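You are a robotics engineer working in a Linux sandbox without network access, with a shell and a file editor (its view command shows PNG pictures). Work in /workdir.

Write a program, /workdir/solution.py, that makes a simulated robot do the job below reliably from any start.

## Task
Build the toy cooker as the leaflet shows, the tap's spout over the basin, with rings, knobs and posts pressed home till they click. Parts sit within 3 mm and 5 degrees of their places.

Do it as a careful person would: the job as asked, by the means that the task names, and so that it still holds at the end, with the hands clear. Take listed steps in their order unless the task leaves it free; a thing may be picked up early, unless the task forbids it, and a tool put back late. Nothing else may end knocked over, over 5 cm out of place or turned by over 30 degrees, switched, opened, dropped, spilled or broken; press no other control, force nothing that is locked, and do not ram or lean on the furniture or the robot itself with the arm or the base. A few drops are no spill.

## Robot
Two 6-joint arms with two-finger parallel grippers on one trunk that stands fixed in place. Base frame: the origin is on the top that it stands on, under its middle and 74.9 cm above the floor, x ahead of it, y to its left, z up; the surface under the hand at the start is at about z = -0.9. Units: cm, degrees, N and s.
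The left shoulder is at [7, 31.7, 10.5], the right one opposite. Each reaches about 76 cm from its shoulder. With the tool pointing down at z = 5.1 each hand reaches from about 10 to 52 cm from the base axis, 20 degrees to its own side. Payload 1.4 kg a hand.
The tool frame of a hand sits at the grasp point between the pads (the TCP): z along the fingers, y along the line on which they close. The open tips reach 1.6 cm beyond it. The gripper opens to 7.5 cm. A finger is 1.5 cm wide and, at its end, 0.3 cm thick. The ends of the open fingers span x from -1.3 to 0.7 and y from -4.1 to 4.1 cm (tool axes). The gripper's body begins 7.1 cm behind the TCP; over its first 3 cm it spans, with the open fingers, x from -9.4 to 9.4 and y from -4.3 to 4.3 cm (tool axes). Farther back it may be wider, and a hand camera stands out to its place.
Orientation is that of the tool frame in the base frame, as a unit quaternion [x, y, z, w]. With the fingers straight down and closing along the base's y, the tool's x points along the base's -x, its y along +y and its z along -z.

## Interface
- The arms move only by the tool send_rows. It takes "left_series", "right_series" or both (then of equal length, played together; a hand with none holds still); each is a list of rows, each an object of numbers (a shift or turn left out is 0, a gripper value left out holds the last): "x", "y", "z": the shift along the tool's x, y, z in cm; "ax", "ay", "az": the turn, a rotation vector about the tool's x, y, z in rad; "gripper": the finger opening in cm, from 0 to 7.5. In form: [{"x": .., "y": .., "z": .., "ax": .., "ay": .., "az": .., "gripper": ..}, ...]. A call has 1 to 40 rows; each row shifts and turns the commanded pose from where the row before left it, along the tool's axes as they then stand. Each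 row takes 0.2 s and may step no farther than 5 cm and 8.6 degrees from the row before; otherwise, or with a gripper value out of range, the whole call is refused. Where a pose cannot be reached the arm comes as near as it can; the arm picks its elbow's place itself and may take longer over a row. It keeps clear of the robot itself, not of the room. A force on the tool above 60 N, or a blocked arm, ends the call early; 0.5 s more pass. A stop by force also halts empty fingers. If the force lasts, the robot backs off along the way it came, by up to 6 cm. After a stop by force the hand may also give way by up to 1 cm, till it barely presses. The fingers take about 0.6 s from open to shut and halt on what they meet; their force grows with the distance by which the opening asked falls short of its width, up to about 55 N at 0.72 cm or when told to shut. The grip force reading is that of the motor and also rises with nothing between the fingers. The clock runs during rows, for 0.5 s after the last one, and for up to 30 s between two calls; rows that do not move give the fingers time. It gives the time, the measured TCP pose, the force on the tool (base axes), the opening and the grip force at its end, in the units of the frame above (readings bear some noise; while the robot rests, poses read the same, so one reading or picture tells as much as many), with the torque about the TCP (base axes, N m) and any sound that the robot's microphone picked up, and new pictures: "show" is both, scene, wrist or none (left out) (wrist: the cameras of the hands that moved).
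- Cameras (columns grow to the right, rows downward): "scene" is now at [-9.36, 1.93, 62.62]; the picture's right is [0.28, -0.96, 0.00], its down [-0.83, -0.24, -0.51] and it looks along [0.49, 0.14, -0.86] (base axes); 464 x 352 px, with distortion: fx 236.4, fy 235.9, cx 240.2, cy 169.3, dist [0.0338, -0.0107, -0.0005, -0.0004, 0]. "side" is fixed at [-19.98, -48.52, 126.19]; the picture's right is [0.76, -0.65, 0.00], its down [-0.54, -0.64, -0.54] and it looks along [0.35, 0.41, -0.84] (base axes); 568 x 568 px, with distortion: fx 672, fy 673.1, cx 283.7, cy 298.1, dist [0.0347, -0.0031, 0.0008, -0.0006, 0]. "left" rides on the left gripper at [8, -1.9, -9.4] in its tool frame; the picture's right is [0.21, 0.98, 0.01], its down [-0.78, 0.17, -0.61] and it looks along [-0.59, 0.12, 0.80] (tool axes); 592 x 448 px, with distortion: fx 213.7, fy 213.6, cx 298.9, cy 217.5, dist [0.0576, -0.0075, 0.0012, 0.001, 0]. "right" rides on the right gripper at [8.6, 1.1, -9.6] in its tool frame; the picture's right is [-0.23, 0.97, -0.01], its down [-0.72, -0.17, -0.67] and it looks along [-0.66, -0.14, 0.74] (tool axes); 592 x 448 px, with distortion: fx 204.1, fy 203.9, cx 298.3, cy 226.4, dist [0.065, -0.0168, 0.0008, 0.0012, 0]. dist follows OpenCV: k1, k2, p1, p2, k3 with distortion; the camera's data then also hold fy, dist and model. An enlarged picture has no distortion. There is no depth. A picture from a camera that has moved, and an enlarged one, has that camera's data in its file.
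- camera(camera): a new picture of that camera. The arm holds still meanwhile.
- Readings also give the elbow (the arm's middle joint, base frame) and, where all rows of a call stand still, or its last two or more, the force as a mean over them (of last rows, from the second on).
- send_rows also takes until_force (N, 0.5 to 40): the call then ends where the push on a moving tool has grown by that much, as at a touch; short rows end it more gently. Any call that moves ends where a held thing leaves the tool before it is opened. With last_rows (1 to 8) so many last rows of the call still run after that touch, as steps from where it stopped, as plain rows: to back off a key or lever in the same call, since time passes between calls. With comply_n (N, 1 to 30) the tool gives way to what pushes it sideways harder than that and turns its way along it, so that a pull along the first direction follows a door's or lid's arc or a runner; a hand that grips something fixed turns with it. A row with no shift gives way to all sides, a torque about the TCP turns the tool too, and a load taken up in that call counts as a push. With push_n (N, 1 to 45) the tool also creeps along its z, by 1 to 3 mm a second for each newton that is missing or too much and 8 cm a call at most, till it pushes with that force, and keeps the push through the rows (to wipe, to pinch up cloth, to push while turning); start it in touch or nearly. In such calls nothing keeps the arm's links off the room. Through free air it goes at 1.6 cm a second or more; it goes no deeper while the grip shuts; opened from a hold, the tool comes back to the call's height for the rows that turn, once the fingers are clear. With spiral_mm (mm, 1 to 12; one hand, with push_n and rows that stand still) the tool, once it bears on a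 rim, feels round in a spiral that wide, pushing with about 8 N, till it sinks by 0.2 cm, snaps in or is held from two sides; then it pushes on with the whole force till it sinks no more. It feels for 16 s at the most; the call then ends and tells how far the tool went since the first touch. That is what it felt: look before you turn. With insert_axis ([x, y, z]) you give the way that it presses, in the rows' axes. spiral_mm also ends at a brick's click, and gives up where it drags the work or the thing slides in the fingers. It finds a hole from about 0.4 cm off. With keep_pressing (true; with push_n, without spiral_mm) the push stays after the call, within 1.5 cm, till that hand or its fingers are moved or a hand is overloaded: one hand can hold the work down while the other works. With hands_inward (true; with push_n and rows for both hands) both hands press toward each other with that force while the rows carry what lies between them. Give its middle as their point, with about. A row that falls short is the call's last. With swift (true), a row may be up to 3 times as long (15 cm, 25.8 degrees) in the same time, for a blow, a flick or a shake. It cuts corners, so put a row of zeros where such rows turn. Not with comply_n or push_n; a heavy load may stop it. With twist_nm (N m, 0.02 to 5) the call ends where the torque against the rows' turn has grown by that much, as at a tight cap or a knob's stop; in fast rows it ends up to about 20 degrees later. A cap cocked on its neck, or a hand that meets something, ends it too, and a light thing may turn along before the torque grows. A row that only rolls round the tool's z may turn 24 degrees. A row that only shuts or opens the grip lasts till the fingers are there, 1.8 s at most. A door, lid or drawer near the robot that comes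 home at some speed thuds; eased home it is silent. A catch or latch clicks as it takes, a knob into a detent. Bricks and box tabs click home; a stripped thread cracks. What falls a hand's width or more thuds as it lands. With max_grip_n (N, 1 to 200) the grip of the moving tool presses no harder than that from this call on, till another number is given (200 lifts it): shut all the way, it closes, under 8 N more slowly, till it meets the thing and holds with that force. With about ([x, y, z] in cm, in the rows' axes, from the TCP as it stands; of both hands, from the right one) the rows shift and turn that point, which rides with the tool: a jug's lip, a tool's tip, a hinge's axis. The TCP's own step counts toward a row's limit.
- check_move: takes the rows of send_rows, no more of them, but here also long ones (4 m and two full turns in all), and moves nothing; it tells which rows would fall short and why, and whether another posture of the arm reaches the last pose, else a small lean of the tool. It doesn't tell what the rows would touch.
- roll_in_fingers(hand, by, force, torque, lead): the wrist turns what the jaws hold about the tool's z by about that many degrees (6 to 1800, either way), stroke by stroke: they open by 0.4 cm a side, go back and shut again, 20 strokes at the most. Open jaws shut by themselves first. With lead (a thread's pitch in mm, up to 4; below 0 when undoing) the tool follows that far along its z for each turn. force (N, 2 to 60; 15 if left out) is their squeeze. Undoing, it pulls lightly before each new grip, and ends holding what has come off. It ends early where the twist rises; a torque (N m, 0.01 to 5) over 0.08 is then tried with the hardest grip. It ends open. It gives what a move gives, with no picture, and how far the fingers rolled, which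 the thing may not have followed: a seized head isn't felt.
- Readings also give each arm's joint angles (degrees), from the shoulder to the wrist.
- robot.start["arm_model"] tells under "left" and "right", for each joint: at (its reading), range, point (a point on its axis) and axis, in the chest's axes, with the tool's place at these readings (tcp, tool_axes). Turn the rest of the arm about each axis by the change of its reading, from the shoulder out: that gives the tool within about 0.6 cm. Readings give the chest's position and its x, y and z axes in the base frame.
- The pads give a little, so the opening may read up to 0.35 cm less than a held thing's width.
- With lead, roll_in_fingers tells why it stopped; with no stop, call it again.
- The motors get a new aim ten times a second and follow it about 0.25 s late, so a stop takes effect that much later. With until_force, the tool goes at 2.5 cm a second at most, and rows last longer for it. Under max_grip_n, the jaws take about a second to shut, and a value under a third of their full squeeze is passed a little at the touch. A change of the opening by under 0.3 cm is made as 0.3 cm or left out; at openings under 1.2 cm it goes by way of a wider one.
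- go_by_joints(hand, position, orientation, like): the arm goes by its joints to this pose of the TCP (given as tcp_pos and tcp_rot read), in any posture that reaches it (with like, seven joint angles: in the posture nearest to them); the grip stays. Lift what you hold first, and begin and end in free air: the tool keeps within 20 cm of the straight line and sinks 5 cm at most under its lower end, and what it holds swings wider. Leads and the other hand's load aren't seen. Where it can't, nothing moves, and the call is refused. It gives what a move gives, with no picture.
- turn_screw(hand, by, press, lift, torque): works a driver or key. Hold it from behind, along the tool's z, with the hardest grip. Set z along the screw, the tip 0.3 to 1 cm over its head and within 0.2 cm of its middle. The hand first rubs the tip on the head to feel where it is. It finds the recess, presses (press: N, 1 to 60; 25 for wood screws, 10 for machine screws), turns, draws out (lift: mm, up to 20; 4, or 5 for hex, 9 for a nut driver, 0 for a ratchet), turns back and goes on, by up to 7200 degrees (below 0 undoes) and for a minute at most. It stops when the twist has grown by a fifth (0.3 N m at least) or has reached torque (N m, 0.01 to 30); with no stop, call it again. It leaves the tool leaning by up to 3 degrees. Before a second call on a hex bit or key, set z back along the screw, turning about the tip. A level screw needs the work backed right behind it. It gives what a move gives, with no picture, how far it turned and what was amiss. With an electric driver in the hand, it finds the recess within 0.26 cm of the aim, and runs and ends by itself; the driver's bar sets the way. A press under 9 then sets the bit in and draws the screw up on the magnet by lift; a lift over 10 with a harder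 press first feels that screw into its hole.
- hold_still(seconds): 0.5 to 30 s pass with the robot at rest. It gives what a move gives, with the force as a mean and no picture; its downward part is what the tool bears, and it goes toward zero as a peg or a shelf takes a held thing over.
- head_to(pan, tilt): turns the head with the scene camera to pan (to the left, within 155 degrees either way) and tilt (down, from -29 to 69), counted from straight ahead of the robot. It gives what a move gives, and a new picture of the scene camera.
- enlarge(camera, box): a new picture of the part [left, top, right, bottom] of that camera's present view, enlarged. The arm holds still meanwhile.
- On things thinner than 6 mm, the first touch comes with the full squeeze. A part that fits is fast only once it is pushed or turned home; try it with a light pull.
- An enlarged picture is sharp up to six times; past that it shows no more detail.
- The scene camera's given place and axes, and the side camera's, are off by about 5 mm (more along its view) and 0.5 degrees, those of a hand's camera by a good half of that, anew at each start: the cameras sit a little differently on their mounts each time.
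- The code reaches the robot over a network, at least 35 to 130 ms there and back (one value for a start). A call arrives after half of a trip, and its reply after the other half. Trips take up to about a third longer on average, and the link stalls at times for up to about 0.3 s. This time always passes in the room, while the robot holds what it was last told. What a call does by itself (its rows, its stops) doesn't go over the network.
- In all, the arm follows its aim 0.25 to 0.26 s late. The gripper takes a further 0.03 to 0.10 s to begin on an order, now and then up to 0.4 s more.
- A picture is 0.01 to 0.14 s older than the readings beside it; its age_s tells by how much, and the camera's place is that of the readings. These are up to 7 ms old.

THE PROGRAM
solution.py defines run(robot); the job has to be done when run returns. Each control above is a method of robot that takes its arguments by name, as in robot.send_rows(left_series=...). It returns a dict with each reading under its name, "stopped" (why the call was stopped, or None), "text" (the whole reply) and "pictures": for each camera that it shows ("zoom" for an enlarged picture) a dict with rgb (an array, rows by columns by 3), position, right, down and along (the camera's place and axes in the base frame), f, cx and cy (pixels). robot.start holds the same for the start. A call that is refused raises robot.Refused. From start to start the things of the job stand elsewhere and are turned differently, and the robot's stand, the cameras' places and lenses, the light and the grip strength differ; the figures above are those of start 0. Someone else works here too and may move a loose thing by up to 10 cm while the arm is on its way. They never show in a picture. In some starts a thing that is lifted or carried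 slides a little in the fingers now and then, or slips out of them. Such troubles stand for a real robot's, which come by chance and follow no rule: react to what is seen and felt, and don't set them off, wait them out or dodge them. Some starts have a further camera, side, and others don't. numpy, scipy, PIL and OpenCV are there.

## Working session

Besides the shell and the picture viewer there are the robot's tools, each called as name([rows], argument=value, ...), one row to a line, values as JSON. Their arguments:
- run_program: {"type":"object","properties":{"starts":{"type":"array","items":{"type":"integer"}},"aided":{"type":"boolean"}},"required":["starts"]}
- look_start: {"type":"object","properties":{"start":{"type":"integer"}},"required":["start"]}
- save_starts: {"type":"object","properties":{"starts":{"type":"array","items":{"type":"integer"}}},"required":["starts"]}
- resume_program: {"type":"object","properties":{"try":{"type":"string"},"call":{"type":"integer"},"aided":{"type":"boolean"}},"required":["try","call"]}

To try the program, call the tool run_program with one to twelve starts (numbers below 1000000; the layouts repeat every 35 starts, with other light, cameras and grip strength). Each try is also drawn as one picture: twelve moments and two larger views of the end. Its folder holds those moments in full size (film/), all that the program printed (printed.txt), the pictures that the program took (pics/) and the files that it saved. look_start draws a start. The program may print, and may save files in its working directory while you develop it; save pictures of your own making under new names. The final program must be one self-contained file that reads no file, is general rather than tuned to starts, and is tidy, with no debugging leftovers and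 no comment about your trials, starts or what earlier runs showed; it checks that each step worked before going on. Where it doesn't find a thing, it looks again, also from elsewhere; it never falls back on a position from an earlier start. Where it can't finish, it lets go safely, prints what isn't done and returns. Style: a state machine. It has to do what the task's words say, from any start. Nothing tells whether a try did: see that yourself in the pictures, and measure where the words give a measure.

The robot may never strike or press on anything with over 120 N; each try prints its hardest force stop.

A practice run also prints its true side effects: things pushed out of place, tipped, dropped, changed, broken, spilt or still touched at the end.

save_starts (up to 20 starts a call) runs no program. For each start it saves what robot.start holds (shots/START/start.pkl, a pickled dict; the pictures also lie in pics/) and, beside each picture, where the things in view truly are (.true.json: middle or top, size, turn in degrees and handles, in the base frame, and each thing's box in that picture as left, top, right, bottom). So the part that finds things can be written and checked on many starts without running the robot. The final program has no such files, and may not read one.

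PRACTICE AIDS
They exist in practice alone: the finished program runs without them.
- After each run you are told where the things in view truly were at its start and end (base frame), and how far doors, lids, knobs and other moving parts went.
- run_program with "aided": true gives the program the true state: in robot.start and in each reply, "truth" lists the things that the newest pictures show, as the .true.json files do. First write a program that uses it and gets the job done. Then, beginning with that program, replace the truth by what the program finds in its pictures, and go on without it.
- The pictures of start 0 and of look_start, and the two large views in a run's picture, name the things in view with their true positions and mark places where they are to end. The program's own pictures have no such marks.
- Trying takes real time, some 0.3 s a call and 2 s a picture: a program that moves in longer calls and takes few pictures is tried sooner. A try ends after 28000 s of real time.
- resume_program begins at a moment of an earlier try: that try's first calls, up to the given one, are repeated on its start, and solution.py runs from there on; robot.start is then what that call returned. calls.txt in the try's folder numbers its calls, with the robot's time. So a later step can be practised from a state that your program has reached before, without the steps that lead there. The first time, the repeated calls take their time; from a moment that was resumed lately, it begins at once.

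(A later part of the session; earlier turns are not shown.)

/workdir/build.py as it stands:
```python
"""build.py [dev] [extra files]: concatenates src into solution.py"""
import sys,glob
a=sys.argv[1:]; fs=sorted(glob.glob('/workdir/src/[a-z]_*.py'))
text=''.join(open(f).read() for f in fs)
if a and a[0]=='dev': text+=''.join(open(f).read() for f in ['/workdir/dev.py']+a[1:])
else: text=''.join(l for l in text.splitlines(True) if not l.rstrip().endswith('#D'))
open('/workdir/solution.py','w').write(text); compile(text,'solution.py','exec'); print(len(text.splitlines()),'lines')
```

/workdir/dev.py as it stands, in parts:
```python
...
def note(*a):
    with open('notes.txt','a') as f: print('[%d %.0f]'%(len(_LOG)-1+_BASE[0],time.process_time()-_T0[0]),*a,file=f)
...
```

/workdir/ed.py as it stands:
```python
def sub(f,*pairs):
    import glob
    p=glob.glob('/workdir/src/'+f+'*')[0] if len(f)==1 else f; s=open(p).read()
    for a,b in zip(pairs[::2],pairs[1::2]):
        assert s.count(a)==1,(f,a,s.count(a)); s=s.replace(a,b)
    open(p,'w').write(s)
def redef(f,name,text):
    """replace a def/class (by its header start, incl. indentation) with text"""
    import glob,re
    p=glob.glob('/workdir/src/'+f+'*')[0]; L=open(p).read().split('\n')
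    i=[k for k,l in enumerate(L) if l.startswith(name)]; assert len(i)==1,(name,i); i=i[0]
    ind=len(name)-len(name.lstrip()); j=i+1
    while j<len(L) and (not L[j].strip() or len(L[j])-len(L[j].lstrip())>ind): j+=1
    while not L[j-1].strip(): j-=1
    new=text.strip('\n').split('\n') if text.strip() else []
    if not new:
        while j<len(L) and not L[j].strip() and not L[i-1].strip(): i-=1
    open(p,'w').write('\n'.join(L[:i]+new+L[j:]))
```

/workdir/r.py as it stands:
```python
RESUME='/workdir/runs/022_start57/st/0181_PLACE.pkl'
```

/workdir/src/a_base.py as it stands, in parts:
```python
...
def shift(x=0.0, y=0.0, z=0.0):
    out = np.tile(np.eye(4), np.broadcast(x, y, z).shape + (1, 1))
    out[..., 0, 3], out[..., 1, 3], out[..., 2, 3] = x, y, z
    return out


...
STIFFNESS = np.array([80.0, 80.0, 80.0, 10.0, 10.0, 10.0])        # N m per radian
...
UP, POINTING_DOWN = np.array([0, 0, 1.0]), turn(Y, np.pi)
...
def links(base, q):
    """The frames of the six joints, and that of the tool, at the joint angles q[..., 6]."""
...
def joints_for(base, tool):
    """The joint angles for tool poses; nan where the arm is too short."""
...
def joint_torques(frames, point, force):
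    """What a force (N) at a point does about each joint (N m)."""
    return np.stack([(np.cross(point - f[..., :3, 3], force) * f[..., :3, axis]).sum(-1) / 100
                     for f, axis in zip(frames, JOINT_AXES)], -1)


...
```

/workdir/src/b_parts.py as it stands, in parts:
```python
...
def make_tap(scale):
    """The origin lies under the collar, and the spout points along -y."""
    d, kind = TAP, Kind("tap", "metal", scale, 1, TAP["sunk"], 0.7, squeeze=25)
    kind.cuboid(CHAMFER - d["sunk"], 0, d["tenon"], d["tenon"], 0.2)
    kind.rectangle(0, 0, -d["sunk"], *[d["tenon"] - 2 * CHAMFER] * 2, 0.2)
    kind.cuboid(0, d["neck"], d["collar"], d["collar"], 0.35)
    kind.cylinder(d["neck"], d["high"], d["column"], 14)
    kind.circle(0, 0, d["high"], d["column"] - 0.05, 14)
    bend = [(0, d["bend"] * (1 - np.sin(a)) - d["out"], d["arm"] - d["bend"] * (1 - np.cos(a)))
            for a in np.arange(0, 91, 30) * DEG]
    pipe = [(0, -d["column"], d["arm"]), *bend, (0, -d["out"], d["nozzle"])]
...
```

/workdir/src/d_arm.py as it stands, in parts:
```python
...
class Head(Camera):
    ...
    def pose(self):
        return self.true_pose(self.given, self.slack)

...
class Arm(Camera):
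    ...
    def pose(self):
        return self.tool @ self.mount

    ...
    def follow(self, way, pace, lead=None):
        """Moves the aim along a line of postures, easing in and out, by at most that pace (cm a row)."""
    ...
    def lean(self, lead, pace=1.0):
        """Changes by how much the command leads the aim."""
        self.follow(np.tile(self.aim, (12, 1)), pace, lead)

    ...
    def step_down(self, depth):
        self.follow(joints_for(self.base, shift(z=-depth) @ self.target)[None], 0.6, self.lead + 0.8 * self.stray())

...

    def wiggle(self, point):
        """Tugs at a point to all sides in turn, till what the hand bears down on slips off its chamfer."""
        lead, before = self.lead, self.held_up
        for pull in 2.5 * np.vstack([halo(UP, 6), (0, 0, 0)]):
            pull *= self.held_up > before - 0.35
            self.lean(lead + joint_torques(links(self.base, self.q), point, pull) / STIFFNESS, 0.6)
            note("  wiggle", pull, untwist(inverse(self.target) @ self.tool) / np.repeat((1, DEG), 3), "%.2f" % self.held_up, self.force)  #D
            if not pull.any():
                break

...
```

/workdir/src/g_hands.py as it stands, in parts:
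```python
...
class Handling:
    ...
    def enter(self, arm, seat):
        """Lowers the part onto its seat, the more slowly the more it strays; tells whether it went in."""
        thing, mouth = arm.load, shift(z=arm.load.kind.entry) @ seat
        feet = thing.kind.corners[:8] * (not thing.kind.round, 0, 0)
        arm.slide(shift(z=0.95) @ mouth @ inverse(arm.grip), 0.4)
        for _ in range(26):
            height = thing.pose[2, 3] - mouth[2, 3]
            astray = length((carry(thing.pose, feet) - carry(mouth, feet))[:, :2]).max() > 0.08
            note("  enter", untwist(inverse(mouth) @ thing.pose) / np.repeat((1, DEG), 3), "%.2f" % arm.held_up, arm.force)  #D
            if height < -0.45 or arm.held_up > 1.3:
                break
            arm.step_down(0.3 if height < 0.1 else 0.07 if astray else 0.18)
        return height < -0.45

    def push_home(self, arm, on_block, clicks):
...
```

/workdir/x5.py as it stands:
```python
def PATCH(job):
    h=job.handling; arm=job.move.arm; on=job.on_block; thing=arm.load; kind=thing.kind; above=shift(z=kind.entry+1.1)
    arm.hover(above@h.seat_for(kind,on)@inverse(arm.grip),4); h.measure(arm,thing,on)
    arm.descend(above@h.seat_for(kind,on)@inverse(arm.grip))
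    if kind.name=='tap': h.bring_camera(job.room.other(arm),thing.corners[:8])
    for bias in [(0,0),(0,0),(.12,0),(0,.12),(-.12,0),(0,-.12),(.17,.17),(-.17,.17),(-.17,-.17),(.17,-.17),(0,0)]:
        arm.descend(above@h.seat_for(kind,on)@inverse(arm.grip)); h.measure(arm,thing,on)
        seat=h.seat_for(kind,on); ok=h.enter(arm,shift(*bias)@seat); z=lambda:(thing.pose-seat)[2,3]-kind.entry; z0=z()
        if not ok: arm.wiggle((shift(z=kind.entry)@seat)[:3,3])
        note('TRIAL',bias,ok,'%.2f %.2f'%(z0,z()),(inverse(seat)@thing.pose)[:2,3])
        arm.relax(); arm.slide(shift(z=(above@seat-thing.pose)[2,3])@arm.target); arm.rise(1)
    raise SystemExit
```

resume_program(try="022_start57", call=181, aided=true)

```text
start 57: the program ran to its end; ended at 749 s after 307 calls; force stops 0; side effects: tc tap is still touched; picture: runs/023_start57/film.png
truly, at the start (base frame, cm): toy cooker block middle [23.5, 4.6, 3.0], turned -78.0 degrees; toy sink basin middle [54.7, -22.4, 0.4], turned -128.0 degrees; toy tap middle [41.6, 16.9, -0.1], turned -157.0 degrees; tiled back board middle [43.5, 37.7, 5.0], turned 92.0 degrees; red toy plank middle [45.6, -17.2, -0.1], turned -79.0 degrees; toy hob ring middle [16.1, -26.3, -0.2], turned -11.0 degrees; toy hob ring middle [41.9, 5.7, -0.2], turned -89.0 degrees; red toy knob middle [38.7, -30.7, 0.1], turned 68.0 degrees; red toy knob middle [3.1, -8.8, 0.1], turned -13.0 degrees; blue toy knob middle [27.5, -29.7, 0.1], turned 68.0 degrees; grooved post middle [38.4, 46.2, 7.0], turned 92.0 degrees; grooved post middle [39.2, 28.7, 7.0], turned 92.0 degrees; parts rest middle [41.0, 37.6, 0.2], turned -88.0 degrees; leaflet middle [62.0, 7.1, 12.3], turned -81.0 degrees; pencil case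 middle [63.7, -50.0, 2.1], turned -144.0 degrees; ball of twine middle [57.7, 63.4, 2.5], turned -16.0 degrees
truly, at the end (base frame, cm): toy cooker block middle [23.5, 4.5, 3.0], turned -78.0 degrees; toy sink basin middle [24.4, -2.6, 5.2], turned -77.0 degrees; toy tap middle [27.5, -1.8, 10.7], turned -77.0 degrees; tiled back board middle [43.5, 37.7, 5.0], turned 92.0 degrees; red toy plank middle [45.6, -17.2, -0.1], turned -79.0 degrees; toy hob ring middle [16.1, -26.3, -0.2], turned -11.0 degrees; toy hob ring middle [41.9, 5.7, -0.2], turned -89.0 degrees; red toy knob middle [38.7, -30.7, 0.1], turned 68.0 degrees; red toy knob middle [3.1, -8.8, 0.1], turned -13.0 degrees; blue toy knob middle [27.5, -29.7, 0.1], turned 68.0 degrees; grooved post middle [38.4, 46.2, 7.0], turned 92.0 degrees; grooved post middle [39.2, 28.7, 7.0], turned 92.0 degrees; leaflet middle [62.0, 7.1, 12.3], turned -81.0 degrees; parts rest middle [41.0, 37.6, 0.2], turned -88.0 degrees
```

```bash
cd /workdir && grep "TRIAL" runs/023_start57/notes.txt | sed 's/  */ /g'; grep "wiggle" runs/023_start57/notes.txt | sed 's/  */ /g' | head -14; grep measure runs/023_start57/notes.txt | sed 's/  */ /g; s/.*part//' | tr '\n' ' '
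```

```text
[205 2] TRIAL (0, 0) True -0.56 -0.56 [0.04 0.05]
[225 3] TRIAL (0, 0) True -0.75 -0.75 [ 0.05 -0.03]
[257 4] TRIAL (0.12, 0) False -0.26 -0.20 [0.45 0.14]
[280 5] TRIAL (0, 0.12) True -0.53 -0.53 [0.13 0.09]
[300 6] TRIAL (-0.12, 0) True -0.50 -0.50 [ 0.1 -0.03]
[329 7] TRIAL (0, -0.12) False -0.18 -0.01 [0.91 1.07]
[359 8] TRIAL (0.17, 0.17) False -0.09 -0.44 [0.19 0.07]
[388 9] TRIAL (-0.17, 0.17) False -0.21 -0.50 [0.05 0.04]
[417 9] TRIAL (-0.17, -0.17) False -0.15 -0.22 [ 0.31 -0.01]
[449 10] TRIAL (0.17, -0.17) False 0.10 0.39 [0.43 0.5 ]
[484 11] TRIAL (0, 0) False 0.24 0.40 [0.33 0.06]
[251 4] wiggle [-2.48 0.33 0. ] [-1.41 -0.28 -0.72 0.9 -0.76 -0.21] 1.58 [-0.5 4.4 4.7]
[252 4] wiggle [-1.52 -1.98 0. ] [-1.47 -0.13 -0.71 0.34 -0.92 -0.43] 1.62 [-0.8 6.4 5. ]
[253 4] wiggle [ 0.96 -2.31 0. ] [-1.53 -0.1 -0.55 0.62 -1.32 -0.25] 1.59 [-6.3 7.9 3.5]
[254 4] wiggle [ 2.48 -0.33 0. ] [-1.47 0.12 -0.62 0.01 -1.04 -0.33] 1.57 [-4.1 3. 5.2]
[255 4] wiggle [ 1.52 1.98 -0. ] [-1.53 0.17 -0.59 -0.05 -1.21 -0.13] 1.61 [-3.2 1.2 5.8]
[256 4] wiggle [-0.96 2.31 0. ] [-1.46 0.03 -0.6 0.35 -1.17 -0.18] 1.56 [-1.6 2.6 4.5]
[257 4] wiggle [0. 0. 0.] [-1.52 0.03 -0.56 0.43 -1.31 -0.05] 1.59 [-3.7 4.3 3.8]
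[323 7] wiggle [-2.48 0.33 0. ] [-1.28 -0.16 -0.54 0.3 -0.79 0.1 ] 1.39 [-1. 4.6 5.6]
[324 7] wiggle [-1.52 -1.98 0. ] [-1.37 -0.15 -0.43 0.3 -1.25 0.43] 1.41 [-1.1 5.2 5.1]
[325 7] wiggle [ 0.96 -2.31 0. ] [-1.46 -0. -0.33 0.07 -1.28 0.56] 1.44 [0. 3.8 5.6]
[326 7] wiggle [ 2.48 -0.33 0. ] [-1.67 1.31 -0.07 -3.11 -1.7 2.65] 1.47 [ 0. 0.3 -0.6]
[327 7] wiggle [ 1.52 1.98 -0. ] [-1.58 1.32 -0.09 -3.15 -1.69 2.65] 1.40 [ 0.2 -0.5 2.7]
[328 7] wiggle [-0.96 2.31 0. ] [-1.56 1.01 -0.16 -2.43 -1.69 2.43] 1.42 [ 0.7 -0.1 2.6]
[329 7] wiggle [0. 0. 0.] [-1.64 0.86 -0.1 -1.93 -1.78 2.31] 1.47 [ 0. -0.2 2.2]
 [-0.09 0.17 -0.07 1.58 0.83 -0.1 ]  [-0.02 0.03 0.02 -0.85 -0.84 -0.01]  [ 0.06 0.1 -0.03 -0.01 -0.33 0.14]  [-0.07 -0.08 0.02 -0.13 0.01 -0.13]  [-0.01 0.11 -0.01 1.04 -0.36 -0.01]  [-0.03 0.01 0.01 1.29 0.26 0.14]  [ 0.02 -0.04 -0.01 1.55 0.16 0.36]  [-0. 0.07 0. 2.8 0.51 0.24]  [-0.02 0.05 -0.06 0.92 -0.16 0.32]  [-0.01 -0.01 0.07 0.72 0.12 0.42]  [ 0.02 0.04 -0. 1.79 -0.12 0.34]  [-0.04 -0. -0.02 0.87 0.35 0.01] 
```

```bash
cd /workdir && ./py <<'E'
from ed import *
redef('d','    def wiggle','''
    def urge(self, point):
        """Presses lightly straight down at a point, which merely lowering the soft arm does not, and eases off."""
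        lead, before = self.lead, self.held_up
        for force in 3, 6, 10:
            if self.held_up > before - 0.45:
                torques = joint_torques(links(self.base, self.q), point, -force * UP)
                self.lean(lead + self.q - self.aim + torques / STIFFNESS, 0.6)
                note("  urge", force, (self.tool - self.target)[:3, 3], self.force)  #D
        self.follow(np.linspace(self.aim, joints_for(self.base, shift(z=self.held_up) @ self.target), 12), 0.6, lead)
''')
sub('g','''            if height < -0.45 or arm.held_up > 1.3:
                break
            arm.step_down(0.3 if height < 0.1 else 0.07 if astray else 0.18)
        return height < -0.45
''','''            if height < -0.45 or arm.held_up > 0.5:
                break
            arm.step_down(0.3 if height < 0.1 else 0.07 if astray else 0.18)
        if height > -0.45:
            arm.urge(thing.pose[:3, 3])
        return thing.pose[2, 3] - mouth[2, 3] < -0.45
''')
sub('b','0.7, squeeze=25)','0.7, squeeze=35)')
sub('x5.py',"            if not ok: arm.wiggle((shift(z=kind.entry)@seat)[:3,3])\n".lstrip(' ').join(['        ','']),'')
E
grep -h "  enter" runs/022*/notes.txt | sed 's/.*enter \[ */ /; s/\]/ /' | awk '$3>0.45 && $3<1.3{print $7}' | sort -n | awk '{a[NR]=$1} END{print a[1],a[int(NR*.5)],a[int(NR*.8)],a[int(NR*.85)],a[int(NR*.9)]}';  for d in runs/022*; do grep -h "  enter" $d/notes.txt | sed 's/.*enter \[ */ /; s/\]/ /' | awk '$3>0.45{if($7>m)m=$7} END{printf m" "}'; done; python3 build.py dev r.py x5.py
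```

```text
-0.45 0.21 0.88 1.00 1.12
0.26 0.26 0.19 0.22 0.06 1.37 0.26 0.27 0.29 0.14 0.17 0.38 2670 lines
```

resume_program(try="022_start57", call=181, aided=true)

```text
start 57: the program ran to its end; ended at 406 s after 26 calls; force stops 0; side effects: none; picture: runs/024_start57/film.png
truly, at the start (base frame, cm): toy cooker block middle [23.5, 4.6, 3.0], turned -78.0 degrees; toy sink basin middle [54.7, -22.4, 0.4], turned -128.0 degrees; toy tap middle [41.6, 16.9, -0.1], turned -157.0 degrees; tiled back board middle [43.5, 37.7, 5.0], turned 92.0 degrees; red toy plank middle [45.6, -17.2, -0.1], turned -79.0 degrees; toy hob ring middle [16.1, -26.3, -0.2], turned -11.0 degrees; toy hob ring middle [41.9, 5.7, -0.2], turned -89.0 degrees; red toy knob middle [38.7, -30.7, 0.1], turned 68.0 degrees; red toy knob middle [3.1, -8.8, 0.1], turned -13.0 degrees; blue toy knob middle [27.5, -29.7, 0.1], turned 68.0 degrees; grooved post middle [38.4, 46.2, 7.0], turned 92.0 degrees; grooved post middle [39.2, 28.7, 7.0], turned 92.0 degrees; parts rest middle [41.0, 37.6, 0.2], turned -88.0 degrees; leaflet middle [62.0, 7.1, 12.3], turned -81.0 degrees; pencil case middle [63.7, -50.0, 2.1], turned -144.0 degrees; ball of twine middle [57.7, 63.4, 2.5], turned -16.0 degrees
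truly, at the end (base frame, cm): toy cooker block middle [22.7, 3.4, 3.0], turned -83.0 degrees; toy sink basin middle [24.2, -3.4, 5.2], turned -77.0 degrees; toy tap middle [26.8, -3.4, 8.1], turned -87.0 degrees; tiled back board middle [43.5, 37.7, 5.0], turned 92.0 degrees; red toy plank middle [45.6, -17.2, -0.1], turned -79.0 degrees; toy hob ring middle [16.1, -26.3, -0.2], turned -11.0 degrees; toy hob ring middle [41.9, 5.7, -0.2], turned -89.0 degrees; red toy knob middle [38.7, -30.7, 0.1], turned 68.0 degrees; red toy knob middle [3.1, -8.8, 0.1], turned -13.0 degrees; blue toy knob middle [27.5, -29.7, 0.1], turned 68.0 degrees; grooved post middle [38.4, 46.2, 7.0], turned 92.0 degrees; grooved post middle [39.2, 28.7, 7.0], turned 92.0 degrees; leaflet middle [62.0, 7.1, 12.3], turned -81.0 degrees; parts rest middle [41.0, 37.6, 0.2], turned -88.0 degrees
CRASH
```

```bash
cd /workdir && grep "TRIAL\|urge" runs/024_start57/notes.txt | sed 's/  */ /g'; grep measure runs/024_start57/notes.txt | sed 's/  */ /g; s/.*part//' | tr '\n' ' '
```

```text
[205 2] urge 3 [-0.05 -0.02 0.26] [ 0.2 -2.4 0.3]
[206 2] urge 6 [-0.05 0.03 -0.36] [ 1. -2.6 0.5]
 arm.urge(thing.pose[:3, 3])
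 File "solution.py", line 1149, in urge
 [-0.07 0.17 -0.07 1.68 0.79 -0.13]  [-0.05 0.05 0.03 -0.93 -0.7 0.14] [207 2] STOPPED stopped in row 11 (left hand): the held thing left the tool; the commanded pose is now the measured one <run_path>.Trouble: stopped in row 11 (left hand): the held thing left the tool; the commanded pose is now the measured one 
```

```bash
cd /workdir && ls && wc -l src/*.py
```

```text
an4.py
an4b.py
an4c.py
build.py
cal1.pkl
cal2.pkl
cal4.pkl
calib1.py
calib2.py
calib3.py
calib4.py
calib5.py
col.py
dev.py
e1.py
e2.py
e3.py
ed.py
exp1.py
exp2.py
exp3.py
exp4.py
exp5.py
fd.py
io_.py
kin.py
lib.py
lint.py
mc
mm
mont.py
nt
pa.py
pics
py
r.py
reach.py
rp.py
runs
shots
solution.py
src
src_014
src_015
src_016
src_018
src_022
start0
stiff.py
t1.py
t2.py
t3.py
t4.py
t5.py
tatt.py
tdiag.py
tdiag2.py
tf.py
tj.py
tleaf.py
tmp
tmv.py
tplan.py
tq.py
tq2.py
tr.py
treg.py
tself.py
tsnd.py
tsurv0.py
ttap.py
ttap2.py
ttap3.py
ttapplan.py
v
vis0.py
why.py
x1.py
x2.py
x3.py
x4.py
x5.py
xl.py
   205 src/a_base.py
   324 src/b_parts.py
   312 src/c_vision.py
   333 src/d_arm.py
   482 src/e_plan.py
   311 src/f_survey.py
   293 src/g_hands.py
   312 src/z_job.py
  2572 total
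```

```bash
cd /workdir && cat src/d_arm.py
```

```text
# ---------------------------------------------------------------- the head and the arms

class Camera:
    """What the head and the hands share; both tell the true pose of their camera from the one that is given."""

    def __init__(self, robot, room, name):
        self.robot, self.room, self.name = robot, room, name
        self.lens = Lens(robot.start["pictures"][name])
        self.mount_error, self.casts = np.zeros(6), []  # the colour casts that the robot's own grey has shown
        self.slack = np.zeros(6)                        # where each joint lies in its backlash, from -1 to 1

    def develop(self, data):
        pose = self.true_pose(given_pose(data), self.slack)
        view = inverse(pose)
        hulls = [carry(view, np.add(middle, half * CUBE)) for middle, half in ROBOT_BOXES[:6]]
        balls = [np.c_[carry(view, MAST_BALLS[:, :3]), MAST_BALLS[:, 3]]]
        for arm in self.room.arms:
            centres, radii = arm.balls(arm.q[None], arm.opening)
            balls.append(np.c_[carry(view, centres[0]), radii + 0.3][-7 if arm is self else 0:])
            hulls += [carry(inverse(self.mount) if arm is self else view @ arm.tool, hull)
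                      for hull in hand_hulls(arm.opening)]
        picture = Picture(data, pose, hulls, np.vstack(balls))
        if np.allclose(picture.focal, self.lens.focal, 0.01):
            own = cv2.erode(picture.covered([]).astype(np.uint8), np.ones((25, 25))) > 0
            if own.mean() > 0.03:
                self.casts.append((np.median(picture.tones()[own], 0) - ROBOT_TONE) * (1, 1, 0))
        picture.cast = np.median(self.casts or [np.zeros(3)], 0)
        return picture

    def look(self):
        return self.develop(self.robot.camera(camera=self.name)["pictures"][self.name])

    def zoom(self, points, margin):
        """An enlarged picture of these points with a margin (cm) round them."""
        there = carry(inverse(self.pose), points)
        there = there[there[:, 2] > min(2, there[:, 2].max() - 1)]
        pixels = self.lens.project(there[:, None] + margin * halo(there)).reshape(-1, 2).clip(0, self.lens.size)
        size = np.clip(np.ptp(pixels, axis=0), self.lens.size[0] / 7, self.lens.size)
        low = np.clip((pixels.min(0) + pixels.max(0) - size) / 2, 0, self.lens.size - size)
        reply = self.robot.enlarge(camera=self.name, box=[int(v) for v in (*low, *(low + size))])
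        return self.develop(reply["pictures"]["zoom"])


class Head(Camera):
    def __init__(self, robot, room):
        super().__init__(robot, room, "scene")
        self.base, self.given = np.eye(4), given_pose(robot.start["pictures"]["scene"])

    @property
    def pose(self):
        return self.true_pose(self.given, self.slack)

    def true_pose(self, given, _slack):
        return self.base @ given @ twist(self.mount_error)

    def turn_to(self, pan, tilt):
        data = self.robot.head_to(pan=float(pan), tilt=float(tilt))["pictures"]["scene"]
        self.given = given_pose(data)
        return self.develop(data)

    def look_round(self, pans=(50, -50, 5)):
        return [self.turn_to(pan, 56) for pan in pans]

    @staticmethod
    def angles_for(point, aside):
        """The pan and tilt, in degrees, that look past a point by that much."""
        x, y, z = point - NECK
        return (np.degrees([np.arctan2(y, x), np.arctan2(-z, np.hypot(x, y))]) + aside).clip((-150, 0), (150, 68))

    def zoom(self, points, margin):
        """Turns first if the points are out of view, or show better past the arms from another angle."""
        angles = self.angles_for(points.mean(0), grid((0, 15, -15, 30, -30, 45, -45, 60, -60), (0, 15)))
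        poses = [self.pose, *shift(*NECK) @ turn(Z, angles[:, 0] * DEG) @ turn(Y, angles[:, 1] * DEG) @ NECK_TO_EYE]
        centres, radii = (np.concatenate(column, -2 + i) for i, column in
                          enumerate(zip(*[arm.balls(arm.q[None], arm.opening) for arm in self.room.arms])))
        shares = []
        for view in inverse(np.array(poses)):
            there = carry(view, points)
            shares.append((self.lens.holds(self.lens.project(there), 6 + 3 * margin)
                           & ~behind_balls(there, carry(view, centres[0]), radii + 1)).mean())
        if max(shares) > shares[0] + 0.1:
            self.turn_to(*angles[np.argmax(shares) - 1])
        return super().zoom(points, margin)


class Arm(Camera):
    """An arm with its hand and camera. Poses and joint angles are the true ones unless called read or given."""

    def __init__(self, robot, room, side):
        super().__init__(robot, room, side)
        self.side = side
        self.load = self.grasp = self.grip = self.held_at = None        # what it holds, how, where, and at what opening
        self.base = self.given_base = shift(*ARM_BASES[side])
        self.offsets, self.sag, self.backlash, self.read_q = np.zeros(6), SAG, BACKLASH, np.zeros(6)
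        self.read(robot.start)
        self.command = self.read_q                      # the posture of the commanded pose
        self.aim, self.lead = self.q, np.zeros(6)       # the posture wanted, and by how much the command leads it
        self.given_mount = inverse(tool_at(self.base, self.read_q)) @ given_pose(robot.start["pictures"][side])
        self.hand, self.clicks = hand_balls(self.given_mount[:3, 3]), 0

    # -- where it is

    def read(self, reply):
        pose = shift(*reply[self.side + "_tcp_pos"])
        pose[:3, :3] = Rotation.from_quat(reply[self.side + "_tcp_rot"]).as_matrix()
        read_q = joints_for(self.given_base, pose)
        self.slack = np.clip(self.slack - (read_q - self.read_q) / (self.backlash + 1e-6), -1, 1)
        self.read_q, self.opening, self.reply = read_q, reply[self.side + "_grip_width"], reply

    def as_true(self, read_q, slack=0):
        return read_q + self.offsets + self.sag * own_weight(read_q) + self.backlash * slack

    def as_read(self, q):
        guess = 2 * q - self.as_true(q)
        return guess + q - self.as_true(guess)

    @property
    def q(self):
        return self.as_true(self.read_q, self.slack)

    @property
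    def tool(self):
        return tool_at(self.base, self.q)

    @property
    def target(self):
        return tool_at(self.base, self.aim)

    @property
    def stowed(self):
        return abs(self.aim - STOWED).max() < 8 * DEG

    @property
    def force(self):
        return np.array(self.reply[self.side + "_contact_force"])

    @property
    def mount(self):
        return self.given_mount @ twist(self.mount_error)

    @property
    def pose(self):
        return self.tool @ self.mount

    def true_pose(self, given, slack):
        read_q = joints_for(self.given_base, given @ inverse(self.given_mount))
        return tool_at(self.base, self.as_true(read_q, slack)) @ self.mount

    def limits(self, margin=0.0):
        return JOINT_LOW + self.offsets + margin, JOINT_HIGH + self.offsets - margin

    def open_hand(self, opening):
        """The centres of the hand's balls in the tool frame, for one or many openings."""
        return self.hand[:, :3] + np.multiply.outer(np.multiply.outer(opening / 2, self.hand[:, 4]), (0, 1, 0))

    def balls(self, q, opening, loaded=False):
        """Centres and radii of balls that cover the hand, what it holds, and the links, in postures q[n, 6]."""
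        frames = links(self.base, q)
        groups = [(frames[-1], self.open_hand(opening), self.hand[:, 3])]
        if loaded and self.load:
            groups.append((frames[-1] @ self.grip, self.load.kind.balls[:, :3], self.load.kind.balls[:, 3]))
        groups += [(frames[link], balls[:, :3], balls[:, 3]) for link, balls in LINK_BALLS.items()]
        return (np.concatenate([carry(frame, centres) for frame, centres, _ in groups], 1),
                np.concatenate([radii for _, _, radii in groups]))

    def fits(self, kind):
        """Which grasps keep all of the hand but its pads clear of the part."""
        room = box_distance(carry(kind.grasps, self.open_hand(kind.widths + 1.6)), kind.boxes) - self.hand[:, 3]
        return (room > np.where(self.hand[:, 4] == 0, 0.6, 0.1)).all(1)

    def way_up(self, tool, height):
        """Postures that lift the fingertips straight up from a pose; the hand tips where the wrist needs it."""
        way, tilt, (low, high) = [joints_for(self.base, tool)], 0.0, self.limits(1.5 * DEG)
        hinge = shift(*(tool @ shift(z=FINGER_TIP))[:3, 3]) @ turn(Z, way[0][0])
        for z in np.arange(0.5, height + 0.01, 0.5):
            tilts = tilt + np.array([0, 0.5, -0.5, 1, -1, 1.5, -1.5, 2, -2, 3, -3, 5, -5, 8, -8]) * DEG
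            q = np.nan_to_num(joints_for(self.base, shift(z=z) @ hinge @ turn(Y, tilts) @ inverse(hinge) @ tool))
            good = np.flatnonzero(((q > low) & (q < high)).all(1) & (q[:, 2] > 25 * DEG))
            if len(good) == 0:
                break
            tilt = tilts[good[0]]
            way.append(q[good[0]])
        return np.array(way)

    # -- moving it

    def call(self, rows, **options):
        reply = self.robot.send_rows(**{self.side + "_series": rows}, **options)
        for arm in self.room.arms:
            arm.read(reply)
        self.clicks += any(word in str(self.reply.get("heard")) for word in ("snap", "click"))
        if self.load:
            self.load.pose = self.tool @ self.grip

    def pick_up(self, thing, grasp, grip):
        self.load, self.grasp, self.grip, self.held_at, thing.place = thing, grasp, grip, self.opening, "hand"

    @property
    def has_lost_load(self):
        return self.load is not None and self.opening < max(self.held_at - 0.8, self.held_at / 2)

    def send(self, commands):
        """Takes the commanded pose through these read postures, one a row."""
        commands = np.vstack([self.command, commands])
        poses = tool_at(self.given_base, commands)
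        self.call([dict(zip(("x", "y", "z", "ax", "ay", "az"), map(float, step)))
                   for step in untwist(inverse(poses[:-1]) @ poses[1:])])
        self.command = commands[-1]
        if self.reply["stopped"] or self.has_lost_load:
            passed = np.linspace(commands[:-1], commands[1:], 9).reshape(-1, 6)
            reset = "is now the measured" in self.reply["text"]
            self.command = self.read_q if reset else passed[length(passed - self.read_q).argmin()]
            self.aim, self.lead = self.as_true(self.command), np.zeros(6)
            raise Trouble(self.reply["stopped"] or f"the {self.load.kind.name} has slipped out of the fingers")
        short = re.search(r"short by ([\d.]+) cm and ([\d.]+)", self.reply["text"])
        if short and float(short[1]) + float(short[2]) / 10 > 0.55:
            raise Trouble(f"the {self.side} arm has fallen short of its aim")

    def follow(self, way, pace, lead=None):
        """Moves the aim along a line of postures, easing in and out, by at most that pace (cm a row)."""
        if not np.isfinite(way).all():
            raise Trouble(f"out of the {self.side} arm's reach")
        leads = np.linspace(self.lead, self.lead if lead is None else lead, len(way) + 1)[1:]
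        line = np.vstack([self.command, np.clip(self.as_read(way) + leads, JOINT_LOW, JOINT_HIGH)])
        poses = tool_at(self.given_base, line)
        distances, angles = gap(poses[:-1], poses[1:])
        gone = np.r_[0, np.cumsum(np.max([distances, 34 * angles, 28 * abs(np.diff(line, axis=0)).max(1)], 0) + 1e-6)]
        calls = int(gone[-1] / pace / 36) + 1
        count = int(min(gone[-1] / pace / calls + 4, 2 * gone[-1] / pace + 2))
        speeds = np.minimum(np.minimum(np.arange(count), np.arange(count)[::-1]) + 1, 4)
        for call in range(calls):
            along = gone[-1] * (call + np.cumsum(speeds) / speeds.sum()) / calls
            self.send(np.transpose([np.interp(along, gone, joint) for joint in line.T]))
        self.aim, self.lead = way[-1], leads[-1]

    def swing(self, way):
        self.follow(way[1:], 2.6 if self.load else 4.0, np.zeros(6))

    def travel(self, q, margin=2.5):
        """Goes to a posture by a way that keeps clear of everything."""
        if not np.isfinite(q).all():
            raise Trouble(f"out of the {self.side} arm's reach")
        if abs(q - self.aim).max() > 0.5 * DEG:
            for way in self.room.path(self, q, margin):
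                self.swing(way)

    def hover(self, tool, height=10.0):
        """Travels to a place above a pose where the hand is well clear of everything."""
        way = self.way_up(tool, height)
        room = self.room.clearances(self, np.nan_to_num(way), self.opening, loaded=True)[0]
        self.travel(way[(np.minimum(room, 3) - 0.01 * abs(np.arange(len(way)) - 3)).argmax()])

    def descend(self, tool):
        """Comes down on a pose from above."""
        self.follow(self.way_up(tool, self.target[2, 3] - tool[2, 3])[::-1], 1.0)

    def rise(self, height):
        self.follow(self.way_up(self.target, height), 1.5)

    def slide(self, tool, pace=1.0):
        """Takes the tool straight to a pose."""
        self.follow(joints_for(self.base, blend(self.target, tool, np.linspace(0, 1, 13)[1:])), pace)

    def lean(self, lead, pace=1.0):
        """Changes by how much the command leads the aim."""
        self.follow(np.tile(self.aim, (12, 1)), pace, lead)

    def settle(self, within, tries):
        """Makes up for what the soft joints lag behind."""
        for _ in range(tries):
            distance, angle = gap(self.tool, self.target)
            if distance + 3 * angle > within:
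                self.lean(np.clip(self.lead + self.aim - self.q, -4 * DEG, 4 * DEG))

    def stray(self):
        """The change of posture that would undo what the tool has turned and gone sideways from its aim."""
        return joints_for(self.base, shift(z=self.tool[2, 3] - self.target[2, 3]) @ self.target) - self.q

    def step_down(self, depth):
        self.follow(joints_for(self.base, shift(z=-depth) @ self.target)[None], 0.6, self.lead + 0.8 * self.stray())

    @property
    def held_up(self):
        """By how much something keeps the tool above its aim."""
        return self.tool[2, 3] - self.target[2, 3]

    def bear_down(self, point, most):
        """Leads the soft joints so that they press straight down at a point, harder and harder, till a click."""
        clicks = self.clicks
        for force in np.arange(most % 6 + 6, most + 1, 6):
            more = np.clip(self.force + (0, 0, -force), (-3, -3, -9), 3) * (0.4, 0.4, 1)
            lead = self.lead + joint_torques(links(self.base, self.q), point, more) / STIFFNESS
            if self.clicks > clicks or length(self.as_read(self.aim) + lead - self.read_q) > 21 * DEG:
                break
            self.lean(lead, 0.6)
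            note("  push", force, self.force, self.reply[self.side + "_moment"], self.clicks - clicks, "%.1f" % (length(lead) / DEG))  #D

    def urge(self, point):
        """Presses lightly straight down at a point, which merely lowering the soft arm does not, and eases off."""
        lead, before = self.lead, self.held_up
        for force in 3, 6, 10:
            if self.held_up > before - 0.45:
                torques = joint_torques(links(self.base, self.q), point, -force * UP)
                self.lean(lead + self.q - self.aim + torques / STIFFNESS, 0.6)
                note("  urge", force, (self.tool - self.target)[:3, 3], self.force)  #D
        self.follow(np.linspace(self.aim, joints_for(self.base, shift(z=self.held_up) @ self.target), 12), 0.6, lead)

    def haul(self, tools, lift):
        """Drags a heavy thing through these poses, bearing some of its weight (N); the joints' lag is made up for."""
        self.lean(self.lead + joint_torques(links(self.base, self.q), self.tool[:3, 3], (0, 0, lift)) / STIFFNESS, 0.6)
        for q in joints_for(self.base, tools):
            lead = self.lead + 0.7 * (self.aim - self.q)
            if length(q + lead - self.q) > 23 * DEG:
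                break
            self.follow(np.linspace(self.aim, q, 4)[1:], 0.8, lead)
            note("  haul", untwist(inverse(self.target) @ self.tool) / np.repeat((1, DEG), 3), "%.1f" % (length(lead) / DEG), self.opening, self.force)  #D

    def relax(self):
        """Takes the place where the tool has got to as its aim, so that it pushes no more."""
        for _ in range(2):
            self.follow(np.linspace(self.aim, self.q, 12), 1.5, np.zeros(6))

    def set_jaws(self, opening, force=200):
        self.call([{"gripper": float(np.clip(opening, 0, WIDEST))}, {"x": 0.0}], max_grip_n=force)

    def resync(self):
        """Makes sure, in free air, that the robot has the commanded pose where this program thinks it is."""
        pose = tool_at(self.given_base, self.command)
        self.read(self.robot.go_by_joints(hand=self.side, position=pose[:3, 3].tolist(),
                                          orientation=Rotation.from_matrix(pose[:3, :3]).as_quat().tolist(),
                                          like=list(self.reply[self.side + "_joint angles"])))
```

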